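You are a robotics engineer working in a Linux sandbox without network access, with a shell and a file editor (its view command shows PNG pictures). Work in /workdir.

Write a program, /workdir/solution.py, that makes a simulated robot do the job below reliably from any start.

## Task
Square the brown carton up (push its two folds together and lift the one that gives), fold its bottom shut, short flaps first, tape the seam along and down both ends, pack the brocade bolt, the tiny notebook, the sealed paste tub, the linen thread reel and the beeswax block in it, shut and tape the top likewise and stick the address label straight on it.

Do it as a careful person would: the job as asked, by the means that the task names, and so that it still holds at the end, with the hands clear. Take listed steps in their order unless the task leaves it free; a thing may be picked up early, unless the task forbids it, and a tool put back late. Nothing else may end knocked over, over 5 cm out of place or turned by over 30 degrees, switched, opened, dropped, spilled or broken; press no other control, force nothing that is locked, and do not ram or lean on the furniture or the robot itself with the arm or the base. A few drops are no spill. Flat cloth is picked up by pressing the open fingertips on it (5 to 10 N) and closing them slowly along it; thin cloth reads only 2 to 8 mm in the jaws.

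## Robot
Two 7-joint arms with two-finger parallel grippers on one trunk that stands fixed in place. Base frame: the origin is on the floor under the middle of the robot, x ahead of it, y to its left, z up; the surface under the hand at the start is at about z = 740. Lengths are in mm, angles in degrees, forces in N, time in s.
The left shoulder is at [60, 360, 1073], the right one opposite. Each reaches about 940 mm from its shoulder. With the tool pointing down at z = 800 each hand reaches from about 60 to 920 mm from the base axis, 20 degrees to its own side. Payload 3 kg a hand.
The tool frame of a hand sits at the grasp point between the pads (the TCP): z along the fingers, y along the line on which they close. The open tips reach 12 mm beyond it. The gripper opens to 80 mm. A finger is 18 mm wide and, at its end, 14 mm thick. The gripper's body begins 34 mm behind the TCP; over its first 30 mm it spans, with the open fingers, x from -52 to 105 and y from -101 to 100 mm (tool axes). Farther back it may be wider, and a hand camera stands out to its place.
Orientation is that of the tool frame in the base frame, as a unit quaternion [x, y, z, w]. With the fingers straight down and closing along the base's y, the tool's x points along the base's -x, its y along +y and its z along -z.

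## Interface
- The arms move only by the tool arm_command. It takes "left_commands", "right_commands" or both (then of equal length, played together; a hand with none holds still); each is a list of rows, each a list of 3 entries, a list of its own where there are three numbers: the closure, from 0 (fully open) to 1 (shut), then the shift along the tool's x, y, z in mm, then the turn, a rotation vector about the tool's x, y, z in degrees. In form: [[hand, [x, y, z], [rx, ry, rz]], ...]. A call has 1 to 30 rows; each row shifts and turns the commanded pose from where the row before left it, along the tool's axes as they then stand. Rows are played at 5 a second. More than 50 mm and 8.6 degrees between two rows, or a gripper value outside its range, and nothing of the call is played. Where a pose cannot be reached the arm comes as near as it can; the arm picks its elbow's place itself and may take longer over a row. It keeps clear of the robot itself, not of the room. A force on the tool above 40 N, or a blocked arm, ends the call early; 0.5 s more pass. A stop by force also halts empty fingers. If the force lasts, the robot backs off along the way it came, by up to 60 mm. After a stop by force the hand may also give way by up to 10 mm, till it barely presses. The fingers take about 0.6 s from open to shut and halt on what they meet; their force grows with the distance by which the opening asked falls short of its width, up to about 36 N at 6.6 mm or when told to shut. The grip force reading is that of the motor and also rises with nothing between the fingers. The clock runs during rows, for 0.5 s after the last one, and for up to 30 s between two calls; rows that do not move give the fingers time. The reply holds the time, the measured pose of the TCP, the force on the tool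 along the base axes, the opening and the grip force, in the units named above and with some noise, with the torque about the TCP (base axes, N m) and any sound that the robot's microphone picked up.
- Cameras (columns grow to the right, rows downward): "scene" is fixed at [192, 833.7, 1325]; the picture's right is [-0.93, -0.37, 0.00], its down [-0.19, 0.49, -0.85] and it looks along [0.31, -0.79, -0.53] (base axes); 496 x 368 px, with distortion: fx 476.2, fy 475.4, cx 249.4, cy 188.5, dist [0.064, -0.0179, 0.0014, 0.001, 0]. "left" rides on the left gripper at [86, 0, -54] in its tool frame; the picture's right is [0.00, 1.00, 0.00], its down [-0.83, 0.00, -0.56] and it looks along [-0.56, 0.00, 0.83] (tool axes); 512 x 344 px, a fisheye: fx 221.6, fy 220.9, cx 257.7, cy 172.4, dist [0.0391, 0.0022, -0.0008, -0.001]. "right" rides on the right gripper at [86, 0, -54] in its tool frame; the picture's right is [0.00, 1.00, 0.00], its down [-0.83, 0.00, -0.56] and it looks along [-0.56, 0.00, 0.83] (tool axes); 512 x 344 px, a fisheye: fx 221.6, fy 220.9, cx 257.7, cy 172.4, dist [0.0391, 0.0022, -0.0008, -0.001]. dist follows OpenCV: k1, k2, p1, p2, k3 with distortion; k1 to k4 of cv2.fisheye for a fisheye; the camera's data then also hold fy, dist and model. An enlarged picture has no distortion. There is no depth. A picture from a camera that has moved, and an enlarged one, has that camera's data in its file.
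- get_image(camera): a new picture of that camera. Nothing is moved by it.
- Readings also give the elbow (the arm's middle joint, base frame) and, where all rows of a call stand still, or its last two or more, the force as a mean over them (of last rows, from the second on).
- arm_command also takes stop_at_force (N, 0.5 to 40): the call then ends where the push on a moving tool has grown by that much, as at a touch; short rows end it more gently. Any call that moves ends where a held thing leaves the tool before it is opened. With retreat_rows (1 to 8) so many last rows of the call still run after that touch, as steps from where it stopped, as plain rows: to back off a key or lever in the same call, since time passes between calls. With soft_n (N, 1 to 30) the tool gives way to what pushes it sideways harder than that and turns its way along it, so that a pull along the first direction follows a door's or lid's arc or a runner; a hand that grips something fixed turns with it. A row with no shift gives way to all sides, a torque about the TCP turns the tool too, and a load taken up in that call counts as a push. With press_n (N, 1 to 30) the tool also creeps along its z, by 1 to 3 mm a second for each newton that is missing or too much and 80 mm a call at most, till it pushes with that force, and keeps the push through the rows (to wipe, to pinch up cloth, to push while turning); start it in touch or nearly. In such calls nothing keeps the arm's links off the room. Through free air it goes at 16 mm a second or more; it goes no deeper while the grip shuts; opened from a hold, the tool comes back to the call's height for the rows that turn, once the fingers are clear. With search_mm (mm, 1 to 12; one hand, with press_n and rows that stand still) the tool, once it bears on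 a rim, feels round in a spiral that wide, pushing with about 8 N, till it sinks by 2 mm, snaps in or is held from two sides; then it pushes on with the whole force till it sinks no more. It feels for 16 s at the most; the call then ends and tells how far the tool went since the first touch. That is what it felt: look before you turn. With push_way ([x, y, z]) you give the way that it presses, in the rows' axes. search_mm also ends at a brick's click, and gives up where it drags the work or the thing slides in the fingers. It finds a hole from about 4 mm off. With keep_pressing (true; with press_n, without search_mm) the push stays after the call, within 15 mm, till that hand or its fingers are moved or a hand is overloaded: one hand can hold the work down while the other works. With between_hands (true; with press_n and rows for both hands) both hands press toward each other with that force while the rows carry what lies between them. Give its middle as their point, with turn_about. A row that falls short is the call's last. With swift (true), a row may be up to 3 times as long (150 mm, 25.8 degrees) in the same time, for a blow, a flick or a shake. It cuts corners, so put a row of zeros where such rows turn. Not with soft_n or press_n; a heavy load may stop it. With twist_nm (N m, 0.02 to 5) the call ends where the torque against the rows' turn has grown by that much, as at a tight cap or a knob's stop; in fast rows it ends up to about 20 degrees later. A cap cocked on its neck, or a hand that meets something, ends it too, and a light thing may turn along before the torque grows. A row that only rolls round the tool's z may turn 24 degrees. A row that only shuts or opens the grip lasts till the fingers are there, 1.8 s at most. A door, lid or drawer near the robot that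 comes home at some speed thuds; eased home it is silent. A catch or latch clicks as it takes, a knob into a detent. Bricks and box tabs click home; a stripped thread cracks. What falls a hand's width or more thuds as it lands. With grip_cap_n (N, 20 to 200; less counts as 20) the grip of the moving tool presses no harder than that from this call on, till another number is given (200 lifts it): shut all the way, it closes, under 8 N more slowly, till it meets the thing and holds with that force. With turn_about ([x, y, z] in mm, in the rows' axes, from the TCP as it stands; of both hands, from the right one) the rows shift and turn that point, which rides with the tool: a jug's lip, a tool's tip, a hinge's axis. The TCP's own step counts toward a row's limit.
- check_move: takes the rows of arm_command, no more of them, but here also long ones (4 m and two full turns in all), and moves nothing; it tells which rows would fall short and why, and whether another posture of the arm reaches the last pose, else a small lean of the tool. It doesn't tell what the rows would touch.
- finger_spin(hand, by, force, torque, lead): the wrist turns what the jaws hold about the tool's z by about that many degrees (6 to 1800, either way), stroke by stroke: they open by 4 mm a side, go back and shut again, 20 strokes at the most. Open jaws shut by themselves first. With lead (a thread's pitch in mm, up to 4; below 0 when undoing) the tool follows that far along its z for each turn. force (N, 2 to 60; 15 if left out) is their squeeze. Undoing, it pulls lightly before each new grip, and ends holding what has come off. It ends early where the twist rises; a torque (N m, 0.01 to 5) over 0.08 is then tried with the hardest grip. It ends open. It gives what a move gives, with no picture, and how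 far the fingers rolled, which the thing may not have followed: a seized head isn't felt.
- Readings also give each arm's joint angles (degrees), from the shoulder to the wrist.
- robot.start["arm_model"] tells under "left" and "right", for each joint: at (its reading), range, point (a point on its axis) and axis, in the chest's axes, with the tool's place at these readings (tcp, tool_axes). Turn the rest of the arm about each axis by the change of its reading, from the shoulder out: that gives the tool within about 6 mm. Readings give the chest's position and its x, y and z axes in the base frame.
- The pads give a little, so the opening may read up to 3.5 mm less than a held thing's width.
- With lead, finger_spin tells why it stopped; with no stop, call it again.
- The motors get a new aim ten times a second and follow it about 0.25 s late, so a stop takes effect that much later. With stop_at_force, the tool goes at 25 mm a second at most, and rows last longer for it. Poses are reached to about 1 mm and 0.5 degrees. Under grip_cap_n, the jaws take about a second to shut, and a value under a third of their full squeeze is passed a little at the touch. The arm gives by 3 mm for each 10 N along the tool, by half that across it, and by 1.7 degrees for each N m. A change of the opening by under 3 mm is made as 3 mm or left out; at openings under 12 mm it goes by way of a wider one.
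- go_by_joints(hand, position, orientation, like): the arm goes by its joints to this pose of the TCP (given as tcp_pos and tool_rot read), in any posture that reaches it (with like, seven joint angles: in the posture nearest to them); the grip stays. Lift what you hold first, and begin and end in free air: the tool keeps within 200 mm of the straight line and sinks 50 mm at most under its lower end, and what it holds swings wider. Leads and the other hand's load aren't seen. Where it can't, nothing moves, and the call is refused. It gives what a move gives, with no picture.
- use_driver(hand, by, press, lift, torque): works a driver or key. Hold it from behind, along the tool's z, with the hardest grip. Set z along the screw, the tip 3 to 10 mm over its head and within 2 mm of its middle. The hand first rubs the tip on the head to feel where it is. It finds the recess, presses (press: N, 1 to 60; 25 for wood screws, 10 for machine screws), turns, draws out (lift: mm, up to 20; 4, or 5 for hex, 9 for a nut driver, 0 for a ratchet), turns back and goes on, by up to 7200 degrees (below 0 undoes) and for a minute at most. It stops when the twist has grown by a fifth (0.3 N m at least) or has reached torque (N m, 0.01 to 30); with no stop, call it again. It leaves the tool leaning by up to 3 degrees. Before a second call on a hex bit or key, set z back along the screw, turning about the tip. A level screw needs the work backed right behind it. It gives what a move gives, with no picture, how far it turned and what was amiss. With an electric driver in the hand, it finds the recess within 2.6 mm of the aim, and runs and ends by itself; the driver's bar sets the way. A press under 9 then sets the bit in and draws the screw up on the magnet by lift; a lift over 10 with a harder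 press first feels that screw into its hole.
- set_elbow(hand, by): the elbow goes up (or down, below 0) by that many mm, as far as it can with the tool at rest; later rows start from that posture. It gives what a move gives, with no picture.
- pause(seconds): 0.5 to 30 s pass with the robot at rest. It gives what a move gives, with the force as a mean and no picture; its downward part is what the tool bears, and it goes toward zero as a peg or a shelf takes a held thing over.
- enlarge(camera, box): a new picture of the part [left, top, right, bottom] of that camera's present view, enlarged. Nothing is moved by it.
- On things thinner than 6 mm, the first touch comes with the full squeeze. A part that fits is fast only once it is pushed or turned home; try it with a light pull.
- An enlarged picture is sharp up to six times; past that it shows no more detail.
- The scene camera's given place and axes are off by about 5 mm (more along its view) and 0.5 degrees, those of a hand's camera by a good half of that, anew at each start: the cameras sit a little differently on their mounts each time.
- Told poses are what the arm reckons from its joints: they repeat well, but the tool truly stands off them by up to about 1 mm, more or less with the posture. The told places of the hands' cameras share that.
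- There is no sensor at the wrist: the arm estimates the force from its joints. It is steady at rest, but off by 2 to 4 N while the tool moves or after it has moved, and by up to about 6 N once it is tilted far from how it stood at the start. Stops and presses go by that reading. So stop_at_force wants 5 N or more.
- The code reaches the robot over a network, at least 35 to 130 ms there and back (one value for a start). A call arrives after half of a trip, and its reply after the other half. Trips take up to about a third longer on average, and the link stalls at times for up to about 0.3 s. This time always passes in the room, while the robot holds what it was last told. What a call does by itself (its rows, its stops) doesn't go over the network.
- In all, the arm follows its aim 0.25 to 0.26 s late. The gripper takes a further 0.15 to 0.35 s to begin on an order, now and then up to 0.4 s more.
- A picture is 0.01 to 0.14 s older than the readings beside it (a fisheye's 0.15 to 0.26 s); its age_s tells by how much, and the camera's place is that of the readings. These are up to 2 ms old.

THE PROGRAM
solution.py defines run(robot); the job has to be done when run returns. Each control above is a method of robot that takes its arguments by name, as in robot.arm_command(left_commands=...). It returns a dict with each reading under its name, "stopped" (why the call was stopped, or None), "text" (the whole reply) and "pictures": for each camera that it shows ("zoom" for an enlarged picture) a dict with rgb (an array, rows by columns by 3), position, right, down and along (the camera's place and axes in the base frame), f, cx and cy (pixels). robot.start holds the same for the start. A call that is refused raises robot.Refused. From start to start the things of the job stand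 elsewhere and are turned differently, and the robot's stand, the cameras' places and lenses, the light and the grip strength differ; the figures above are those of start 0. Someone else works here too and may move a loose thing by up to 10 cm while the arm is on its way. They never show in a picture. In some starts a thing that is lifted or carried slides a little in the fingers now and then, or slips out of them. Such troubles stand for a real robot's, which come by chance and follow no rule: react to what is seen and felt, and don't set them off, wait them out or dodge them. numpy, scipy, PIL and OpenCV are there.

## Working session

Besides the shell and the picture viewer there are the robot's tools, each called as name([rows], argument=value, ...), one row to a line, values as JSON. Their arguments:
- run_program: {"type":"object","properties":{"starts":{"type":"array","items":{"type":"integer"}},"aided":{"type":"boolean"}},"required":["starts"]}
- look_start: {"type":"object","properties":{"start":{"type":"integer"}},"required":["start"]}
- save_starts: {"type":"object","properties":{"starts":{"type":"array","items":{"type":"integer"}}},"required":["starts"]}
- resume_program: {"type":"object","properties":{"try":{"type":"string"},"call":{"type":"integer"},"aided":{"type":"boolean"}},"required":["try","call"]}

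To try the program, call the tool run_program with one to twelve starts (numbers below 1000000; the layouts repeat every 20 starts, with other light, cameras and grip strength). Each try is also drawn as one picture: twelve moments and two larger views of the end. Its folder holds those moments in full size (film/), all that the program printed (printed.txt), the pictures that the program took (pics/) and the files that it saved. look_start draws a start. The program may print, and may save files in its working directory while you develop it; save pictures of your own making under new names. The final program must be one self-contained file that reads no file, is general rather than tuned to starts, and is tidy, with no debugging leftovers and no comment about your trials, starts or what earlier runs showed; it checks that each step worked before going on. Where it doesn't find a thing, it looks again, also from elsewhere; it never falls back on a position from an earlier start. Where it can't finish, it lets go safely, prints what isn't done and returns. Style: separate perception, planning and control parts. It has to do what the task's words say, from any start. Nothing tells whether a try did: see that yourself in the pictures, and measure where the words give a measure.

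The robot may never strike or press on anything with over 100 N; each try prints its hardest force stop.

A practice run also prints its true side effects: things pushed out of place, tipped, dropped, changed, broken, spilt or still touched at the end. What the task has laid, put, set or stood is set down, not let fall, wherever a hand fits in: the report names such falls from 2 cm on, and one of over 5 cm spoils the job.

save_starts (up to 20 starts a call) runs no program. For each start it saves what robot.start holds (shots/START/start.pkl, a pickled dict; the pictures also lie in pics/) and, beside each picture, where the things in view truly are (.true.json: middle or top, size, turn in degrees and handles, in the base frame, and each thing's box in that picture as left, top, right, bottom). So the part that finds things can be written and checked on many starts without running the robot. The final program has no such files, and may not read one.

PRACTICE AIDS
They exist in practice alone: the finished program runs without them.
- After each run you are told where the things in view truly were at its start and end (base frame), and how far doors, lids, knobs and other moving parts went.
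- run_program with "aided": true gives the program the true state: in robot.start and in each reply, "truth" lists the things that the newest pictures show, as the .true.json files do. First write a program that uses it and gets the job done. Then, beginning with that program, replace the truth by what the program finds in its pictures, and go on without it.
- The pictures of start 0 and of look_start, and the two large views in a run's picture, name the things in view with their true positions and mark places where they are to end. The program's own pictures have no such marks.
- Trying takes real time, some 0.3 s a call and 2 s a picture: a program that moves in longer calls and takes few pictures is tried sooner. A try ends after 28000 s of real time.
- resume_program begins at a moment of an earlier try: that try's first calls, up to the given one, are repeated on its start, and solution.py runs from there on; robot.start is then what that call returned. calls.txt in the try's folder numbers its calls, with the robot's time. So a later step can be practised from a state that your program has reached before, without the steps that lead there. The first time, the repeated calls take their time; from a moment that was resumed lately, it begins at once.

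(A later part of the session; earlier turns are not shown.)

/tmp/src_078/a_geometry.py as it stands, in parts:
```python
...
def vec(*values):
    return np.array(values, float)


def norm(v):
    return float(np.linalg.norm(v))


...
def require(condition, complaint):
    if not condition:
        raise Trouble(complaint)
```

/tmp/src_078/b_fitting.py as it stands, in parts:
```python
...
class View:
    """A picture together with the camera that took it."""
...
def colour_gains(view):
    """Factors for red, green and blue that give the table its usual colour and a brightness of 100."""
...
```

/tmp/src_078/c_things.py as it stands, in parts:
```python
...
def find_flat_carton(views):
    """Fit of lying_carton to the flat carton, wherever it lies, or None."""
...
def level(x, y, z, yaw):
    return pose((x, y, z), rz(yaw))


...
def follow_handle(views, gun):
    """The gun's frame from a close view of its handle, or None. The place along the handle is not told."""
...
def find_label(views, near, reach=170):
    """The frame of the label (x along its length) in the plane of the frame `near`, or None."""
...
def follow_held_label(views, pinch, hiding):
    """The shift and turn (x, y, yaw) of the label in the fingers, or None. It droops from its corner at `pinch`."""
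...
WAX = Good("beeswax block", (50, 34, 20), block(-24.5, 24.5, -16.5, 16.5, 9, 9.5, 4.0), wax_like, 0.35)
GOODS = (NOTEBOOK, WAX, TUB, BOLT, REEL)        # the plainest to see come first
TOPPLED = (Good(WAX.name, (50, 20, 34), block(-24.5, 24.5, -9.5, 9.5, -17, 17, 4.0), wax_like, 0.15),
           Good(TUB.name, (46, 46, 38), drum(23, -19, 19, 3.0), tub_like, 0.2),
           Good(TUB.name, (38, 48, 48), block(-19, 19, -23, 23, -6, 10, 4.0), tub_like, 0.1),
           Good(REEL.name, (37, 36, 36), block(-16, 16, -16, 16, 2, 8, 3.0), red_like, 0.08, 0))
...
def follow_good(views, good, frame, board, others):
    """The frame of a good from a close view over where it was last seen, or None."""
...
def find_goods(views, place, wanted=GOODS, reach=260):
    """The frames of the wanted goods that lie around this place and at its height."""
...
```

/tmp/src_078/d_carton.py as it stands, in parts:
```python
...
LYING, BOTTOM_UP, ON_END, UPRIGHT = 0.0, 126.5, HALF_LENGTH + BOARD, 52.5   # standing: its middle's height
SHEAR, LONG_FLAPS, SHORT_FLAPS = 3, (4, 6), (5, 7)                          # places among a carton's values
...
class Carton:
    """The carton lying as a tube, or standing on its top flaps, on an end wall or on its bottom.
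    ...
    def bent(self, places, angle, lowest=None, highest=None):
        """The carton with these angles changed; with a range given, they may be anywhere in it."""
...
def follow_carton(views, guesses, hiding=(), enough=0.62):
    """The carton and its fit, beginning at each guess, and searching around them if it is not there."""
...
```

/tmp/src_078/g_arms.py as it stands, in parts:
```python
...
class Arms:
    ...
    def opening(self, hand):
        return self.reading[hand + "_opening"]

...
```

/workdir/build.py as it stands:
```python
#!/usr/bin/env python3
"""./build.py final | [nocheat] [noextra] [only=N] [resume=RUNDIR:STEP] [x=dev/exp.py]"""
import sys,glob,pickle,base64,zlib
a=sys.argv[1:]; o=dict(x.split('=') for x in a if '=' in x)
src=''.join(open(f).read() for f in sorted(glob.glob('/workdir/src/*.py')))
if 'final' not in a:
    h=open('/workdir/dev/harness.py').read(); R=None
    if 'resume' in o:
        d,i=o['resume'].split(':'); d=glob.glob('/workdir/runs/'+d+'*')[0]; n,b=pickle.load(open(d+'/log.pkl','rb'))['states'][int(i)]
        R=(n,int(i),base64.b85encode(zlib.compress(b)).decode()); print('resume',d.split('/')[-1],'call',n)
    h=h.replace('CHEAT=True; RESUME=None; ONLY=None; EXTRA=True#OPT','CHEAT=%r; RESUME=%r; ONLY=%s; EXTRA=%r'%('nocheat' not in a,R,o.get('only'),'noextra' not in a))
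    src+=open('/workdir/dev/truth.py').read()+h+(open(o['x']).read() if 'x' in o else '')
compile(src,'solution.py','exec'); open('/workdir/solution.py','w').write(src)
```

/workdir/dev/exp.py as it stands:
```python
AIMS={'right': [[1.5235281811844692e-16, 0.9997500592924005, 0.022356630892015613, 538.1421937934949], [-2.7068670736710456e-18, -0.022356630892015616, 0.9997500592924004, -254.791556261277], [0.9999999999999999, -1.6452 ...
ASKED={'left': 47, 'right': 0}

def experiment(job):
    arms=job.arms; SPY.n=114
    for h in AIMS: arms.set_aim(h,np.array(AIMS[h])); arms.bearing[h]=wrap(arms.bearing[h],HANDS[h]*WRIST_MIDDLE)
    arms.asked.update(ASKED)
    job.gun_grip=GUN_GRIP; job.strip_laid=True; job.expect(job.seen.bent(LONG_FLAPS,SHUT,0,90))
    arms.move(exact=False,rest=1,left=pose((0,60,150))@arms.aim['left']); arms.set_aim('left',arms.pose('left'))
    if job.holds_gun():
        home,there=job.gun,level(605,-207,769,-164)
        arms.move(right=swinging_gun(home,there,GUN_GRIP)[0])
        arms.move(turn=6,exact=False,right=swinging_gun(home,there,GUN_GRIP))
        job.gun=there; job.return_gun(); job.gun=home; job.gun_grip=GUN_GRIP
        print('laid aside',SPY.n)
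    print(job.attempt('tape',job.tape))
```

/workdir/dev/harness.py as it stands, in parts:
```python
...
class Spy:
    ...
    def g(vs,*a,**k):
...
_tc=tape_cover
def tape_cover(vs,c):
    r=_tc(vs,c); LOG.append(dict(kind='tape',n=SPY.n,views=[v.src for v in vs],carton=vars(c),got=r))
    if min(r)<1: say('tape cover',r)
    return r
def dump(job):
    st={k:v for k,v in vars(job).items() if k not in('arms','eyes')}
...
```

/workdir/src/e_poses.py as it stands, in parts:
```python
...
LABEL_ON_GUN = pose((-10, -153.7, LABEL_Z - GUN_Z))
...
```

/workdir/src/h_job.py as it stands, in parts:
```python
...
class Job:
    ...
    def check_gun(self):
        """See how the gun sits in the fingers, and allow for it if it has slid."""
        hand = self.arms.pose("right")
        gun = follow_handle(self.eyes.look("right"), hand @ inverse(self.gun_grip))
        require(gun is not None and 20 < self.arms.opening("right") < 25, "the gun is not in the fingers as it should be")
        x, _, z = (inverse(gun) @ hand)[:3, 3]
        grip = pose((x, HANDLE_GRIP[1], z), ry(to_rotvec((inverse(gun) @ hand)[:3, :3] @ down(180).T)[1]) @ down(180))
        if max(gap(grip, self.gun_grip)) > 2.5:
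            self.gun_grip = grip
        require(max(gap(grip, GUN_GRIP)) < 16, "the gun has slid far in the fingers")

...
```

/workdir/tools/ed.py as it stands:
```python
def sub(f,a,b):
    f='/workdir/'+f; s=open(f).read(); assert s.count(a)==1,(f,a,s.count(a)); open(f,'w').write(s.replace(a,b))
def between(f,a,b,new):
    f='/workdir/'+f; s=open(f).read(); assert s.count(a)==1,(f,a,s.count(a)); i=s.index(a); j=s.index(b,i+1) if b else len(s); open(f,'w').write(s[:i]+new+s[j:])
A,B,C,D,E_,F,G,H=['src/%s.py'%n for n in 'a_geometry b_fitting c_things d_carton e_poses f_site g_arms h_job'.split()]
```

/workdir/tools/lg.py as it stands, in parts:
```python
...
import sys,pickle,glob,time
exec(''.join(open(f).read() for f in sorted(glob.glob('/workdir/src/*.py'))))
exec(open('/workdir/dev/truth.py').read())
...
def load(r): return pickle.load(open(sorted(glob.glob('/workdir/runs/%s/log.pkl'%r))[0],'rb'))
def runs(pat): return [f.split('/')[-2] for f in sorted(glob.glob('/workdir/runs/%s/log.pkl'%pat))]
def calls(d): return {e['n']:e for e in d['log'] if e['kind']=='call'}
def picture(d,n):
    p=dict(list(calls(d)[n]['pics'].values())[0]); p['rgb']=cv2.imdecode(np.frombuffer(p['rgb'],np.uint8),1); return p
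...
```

```bash
cd /workdir; sed -n 286,289p src/b_fitting.py; cat > tools/lint.py <<'E'
import ast,glob,re,collections
src=''.join(open(f).read() for f in sorted(glob.glob('/workdir/src/*.py')))
t=ast.parse(src); words=collections.Counter(re.findall(r'[A-Za-z_]\w*',re.sub(r'""".*?"""|#[^\n]*','',src,flags=re.S)))
defs=set()
for n in ast.walk(t):
    if isinstance(n,(ast.FunctionDef,ast.ClassDef)): defs.add(n.name)
    if isinstance(n,ast.Name) and isinstance(n.ctx,ast.Store): defs.add(n.id)
    if isinstance(n,ast.alias): defs.add(n.asname or n.name)
    if isinstance(n,ast.Attribute) and isinstance(n.ctx,ast.Store): defs.add(n.attr)
print('once:',[d for d in defs if words[d]<2 and not d.startswith('__')])
for f in ast.walk(t):
    if isinstance(f,ast.FunctionDef):
        used={n.id for n in ast.walk(f) if isinstance(n,ast.Name) and isinstance(n.ctx,ast.Load)}
        st={n.id for n in ast.walk(f) if isinstance(n,ast.Name) and isinstance(n.ctx,ast.Store)}|{a.arg for a in f.args.args}
        if st-used-{'_','self'}: print('unused in',f.name,st-used-{'_','self'})
import builtins
allst=defs|{a.arg for n in ast.walk(t) if isinstance(n,ast.arguments) for a in n.args+n.kwonlyargs+[x for x in (n.vararg,n.kwarg) if x]}
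print('undefined:',{n.id for n in ast.walk(t) if isinstance(n,ast.Name)}-allst-set(dir(builtins)))
L=src.split('\n')
print('long:',[i+1 for i,l in enumerate(L) if len(l)>120],'3 blanks:',[i for i in range(len(L)-3) if not any(L[i:i+3])],'lines',len(L))
E
python3 tools/lint.py; cat > /tmp/t.py <<'E'
exec(open('tools/lg.py').read())
# which things were moved by the other person
for r in runs('06[35]_*')+runs('07[08]_*'):
    d=load(r); last={}; o=''; step=0
    for e in d['log']:
        if e['kind']=='say' and e['text'].startswith('STEP'): step=int(e['text'].split()[1])
        if e['kind']=='call' and e['name']=='get_image':
            for t in e['truth']:
                k=t['name']
                if k in('brown carton','red tape gun','goods board','carton leaflet') or any(k==g.name for g in GOODS):
                    c=vec(*t['centre'])
                    if k in last and abs(c[2]-last[k][2])<8 and norm(c-last[k])>22 and not(k=='brown carton' and step in(1,2,3)): o+=' %s@%d/s%d:%.0f'%(k.split()[-1],e['n'],step,norm(c-last[k]))
                    last[k]=c
    print(r,o)
E
python3 /tmp/t.py
```

```text
    def morph(self, layer, operation, radius):
        size = 2 * round(radius / self.cell) + 1
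        return cv2.morphologyEx(np.float32(layer), operation, cv2.getStructuringElement(cv2.MORPH_ELLIPSE, (size, size)))

once: []
undefined: {'refusal'}
long: [429, 2079] 3 blanks: [906] lines 2343
063_start10  carton@245/s15:85 reel@245/s15:66 block@245/s15:75 notebook@250/s15:75 carton@259/s15:80 reel@259/s15:66 block@259/s15:73 carton@268/s15:85 reel@268/s15:67 block@268/s15:76 carton@281/s15:86 reel@281/s15:67 block@281/s15:77 carton@290/s15:85 reel@290/s15:67 block@290/s15:77
063_start15  notebook@175/s10:116 notebook@185/s10:96
063_start16  carton@240/s15:83 reel@240/s15:66 block@240/s15:75 carton@253/s15:81 reel@253/s15:70 block@253/s15:75 carton@262/s15:82 reel@262/s15:65 block@262/s15:73 notebook@266/s15:72 carton@275/s15:82 reel@275/s15:65 block@275/s15:73 carton@284/s15:82 reel@284/s15:65 block@284/s15:73
063_start17  carton@237/s15:84 reel@237/s15:66 block@237/s15:74 carton@250/s15:78 reel@250/s15:61 block@250/s15:69 carton@259/s15:82 reel@259/s15:64 block@259/s15:73 carton@272/s15:83 reel@272/s15:65 block@272/s15:73 carton@281/s15:83 reel@281/s15:66 block@281/s15:74
063_start18  carton@72/s5:77 carton@85/s5:78 carton@236/s15:83 notebook@236/s15:74 reel@236/s15:65 block@236/s15:73 carton@249/s15:84 notebook@249/s15:76 reel@249/s15:66 block@249/s15:76 carton@258/s15:85 notebook@258/s15:76 reel@258/s15:67 block@258/s15:76 carton@271/s15:84 notebook@271/s15:76 reel@271/s15:68 block@271/s15:76 carton@280/s15:83 notebook@280/s15:75 reel@280/s15:66 block@280/s15:75
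063_start19  carton@233/s15:84 reel@233/s15:68 block@233/s15:77 carton@246/s15:82 reel@246/s15:70 block@246/s15:76 carton@255/s15:85 reel@255/s15:67 block@255/s15:77 carton@268/s15:85 reel@268/s15:67 block@268/s15:76 carton@277/s15:85 reel@277/s15:66 block@277/s15:76
063_start2  carton@216/s15:86 reel@216/s15:67 block@216/s15:77 carton@229/s15:82 reel@229/s15:69 block@229/s15:76 carton@239/s15:85 reel@239/s15:66 block@239/s15:76 carton@253/s15:85 reel@253/s15:66 block@253/s15:76 carton@262/s15:85 reel@262/s15:67 block@262/s15:76
063_start5  carton@222/s15:86 tub@222/s15:65 reel@222/s15:65 block@222/s15:76 carton@236/s15:88 tub@236/s15:72 reel@236/s15:72 block@236/s15:79 carton@245/s15:86 tub@245/s15:67 reel@245/s15:67 block@245/s15:76 carton@258/s15:85 tub@258/s15:66 reel@258/s15:66 block@258/s15:76 carton@267/s15:84 tub@267/s15:66 reel@267/s15:66 block@267/s15:75
063_start6  carton@236/s15:84 reel@236/s15:66 block@236/s15:76 carton@249/s15:81 reel@249/s15:69 block@249/s15:75 carton@258/s15:84 reel@258/s15:65 block@258/s15:74 carton@272/s15:84 reel@272/s15:65 block@272/s15:74 carton@281/s15:85 reel@281/s15:67 block@281/s15:76
063_start9  carton@82/s5:76 carton@95/s5:72 carton@104/s5:76 carton@117/s5:77 carton@126/s5:77
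065_start200 
065_start201  block@218/s13:66
065_start203 
065_start204 
065_start207 
065_start208 
065_start211 
065_start212 
070_start224  block@228/s13:57
070_start225 
070_start232  notebook@189/s10:87
070_start233 
070_start234 
070_start237  bolt@155/s9:29
078_start232 
078_start237 
078_start238 
078_start239 
078_start240 
078_start242 
078_start246  block@196/s13:53
078_start256 
```

```bash
cd /workdir; cat > /tmp/e.py <<'E'
exec(open('tools/ed.py').read())
sub(B,'''        return cv2.morphologyEx(np.float32(layer), operation, cv2.getStructuringElement(cv2.MORPH_ELLIPSE, (size, size)))
''','''        kernel = cv2.getStructuringElement(cv2.MORPH_ELLIPSE, (size, size))
        return cv2.morphologyEx(np.float32(layer), operation, kernel)
''')
sub(H,'''require(gun is not None and 20 < self.arms.opening("right") < 25, "the gun is not in the fingers as it should be")''','''require(gun is not None and 20 < self.arms.opening("right") < 25, "the gun does not sit well in the fingers")''')
sub(D,'''100))



def tape_cover''','''100))


def tape_cover''')
E
python3 /tmp/e.py; python3 tools/lint.py; cat > /tmp/t.py <<'E'
exec(open('tools/lg.py').read())
import traceback,warnings
d=load('078_start246'); C=calls(d)
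ns=[n for n,e in C.items() if e['name']=='get_image' and e['pics'] and 'scene' not in e['pics']]
rng=np.random.default_rng(0)
def mk(n,mode):
    p=dict(picture(d,n),opening=40)
    if mode=='black': p['rgb']=p['rgb']*0
    if mode=='white': p['rgb']=p['rgb']*0+255
    if mode=='noise': p['rgb']=rng.integers(0,255,p['rgb'].shape).astype(np.uint8)
    if mode=='up':
        for k in('along','down'): p[k]=-np.array(p[k])
    return p
gun=level(530,-290,775,2); cart=Carton(UPRIGHT,vec(480,60,0,88,0,0,0,0)).bent(LONG_FLAPS,90,0,90); board=level(593,426,746,69)
fs=dict(flat=lambda v:find_flat_carton(v),board=find_goods_board,gun=find_gun,handle=lambda v:follow_handle(v,gun),label=lambda v:find_label(v,gun@LABEL_ON_GUN),held=lambda v:follow_held_label(v,level(440,0,890,0),[]),
 good=lambda v:follow_good(v,WAX,level(528,370,756,0),board,[]),goods=lambda v:find_goods(v,board,GOODS+TOPPLED),carton=lambda v:follow_carton(v,[cart])[1].support>.47,tape=lambda v:max(tape_cover(v,cart))>.7,table=find_table)
for n,mode in [(ns[0],'black'),(ns[0],'white'),(ns[0],'noise'),(ns[0],'up'),(ns[30],''),(ns[-3],'')]:
    o=''
    try:
        p=mk(n,mode); v=[View(p,None,colour_gains(View(p)))]
    except Exception as e: print(mode,'gains',repr(e)); v=[View(p)]
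    for k,f in fs.items():
        try:
            with warnings.catch_warnings(record=True) as w:
                warnings.simplefilter('always'); r=f(v)
            o+=' %s=%s%s'%(k,'-' if r is None or r is False or r is np.False_ or (isinstance(r,dict) and not r) else 'FOUND','(w)' if w else '')
        except Exception as e: o+=' %s!%s[%s]'%(k,repr(e)[:60],traceback.extract_tb(e.__traceback__)[-1].name)
    print(n,mode,o)
E
python3 /tmp/t.py
```

```text
once: []
undefined: {'refusal'}
long: [] 3 blanks: [] lines 2343
2 black  flat=- board=- gun=- handle=- label=- held=- good=-(w) goods=-(w) carton=- tape=- table=-
2 white  flat=- board=- gun=- handle=- label=- held=- good=- goods=- carton=- tape=- table=FOUND
2 noise  flat=- board=- gun=- handle=- label=- held=FOUND good=FOUND goods=FOUND carton=- tape=- table=-
2 up  flat=- board=- gun=- handle=- label=- held=- good=- goods=- carton=- tape=- table=FOUND
123   flat=- board=- gun=FOUND handle=- label=FOUND held=- good=FOUND goods=FOUND carton=FOUND tape=- table=FOUND
305   flat=- board=FOUND gun=FOUND handle=- label=- held=- good=- goods=- carton=- tape=- table=FOUND<string>:492: RuntimeWarning: divide by zero encountered in divide
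<string>:163: RuntimeWarning: invalid value encountered in multiply
```

```bash
cd /workdir; ./build.py final; wc -l solution.py; cp solution.py /tmp/final_079.py
```

```text
2342 solution.py
```

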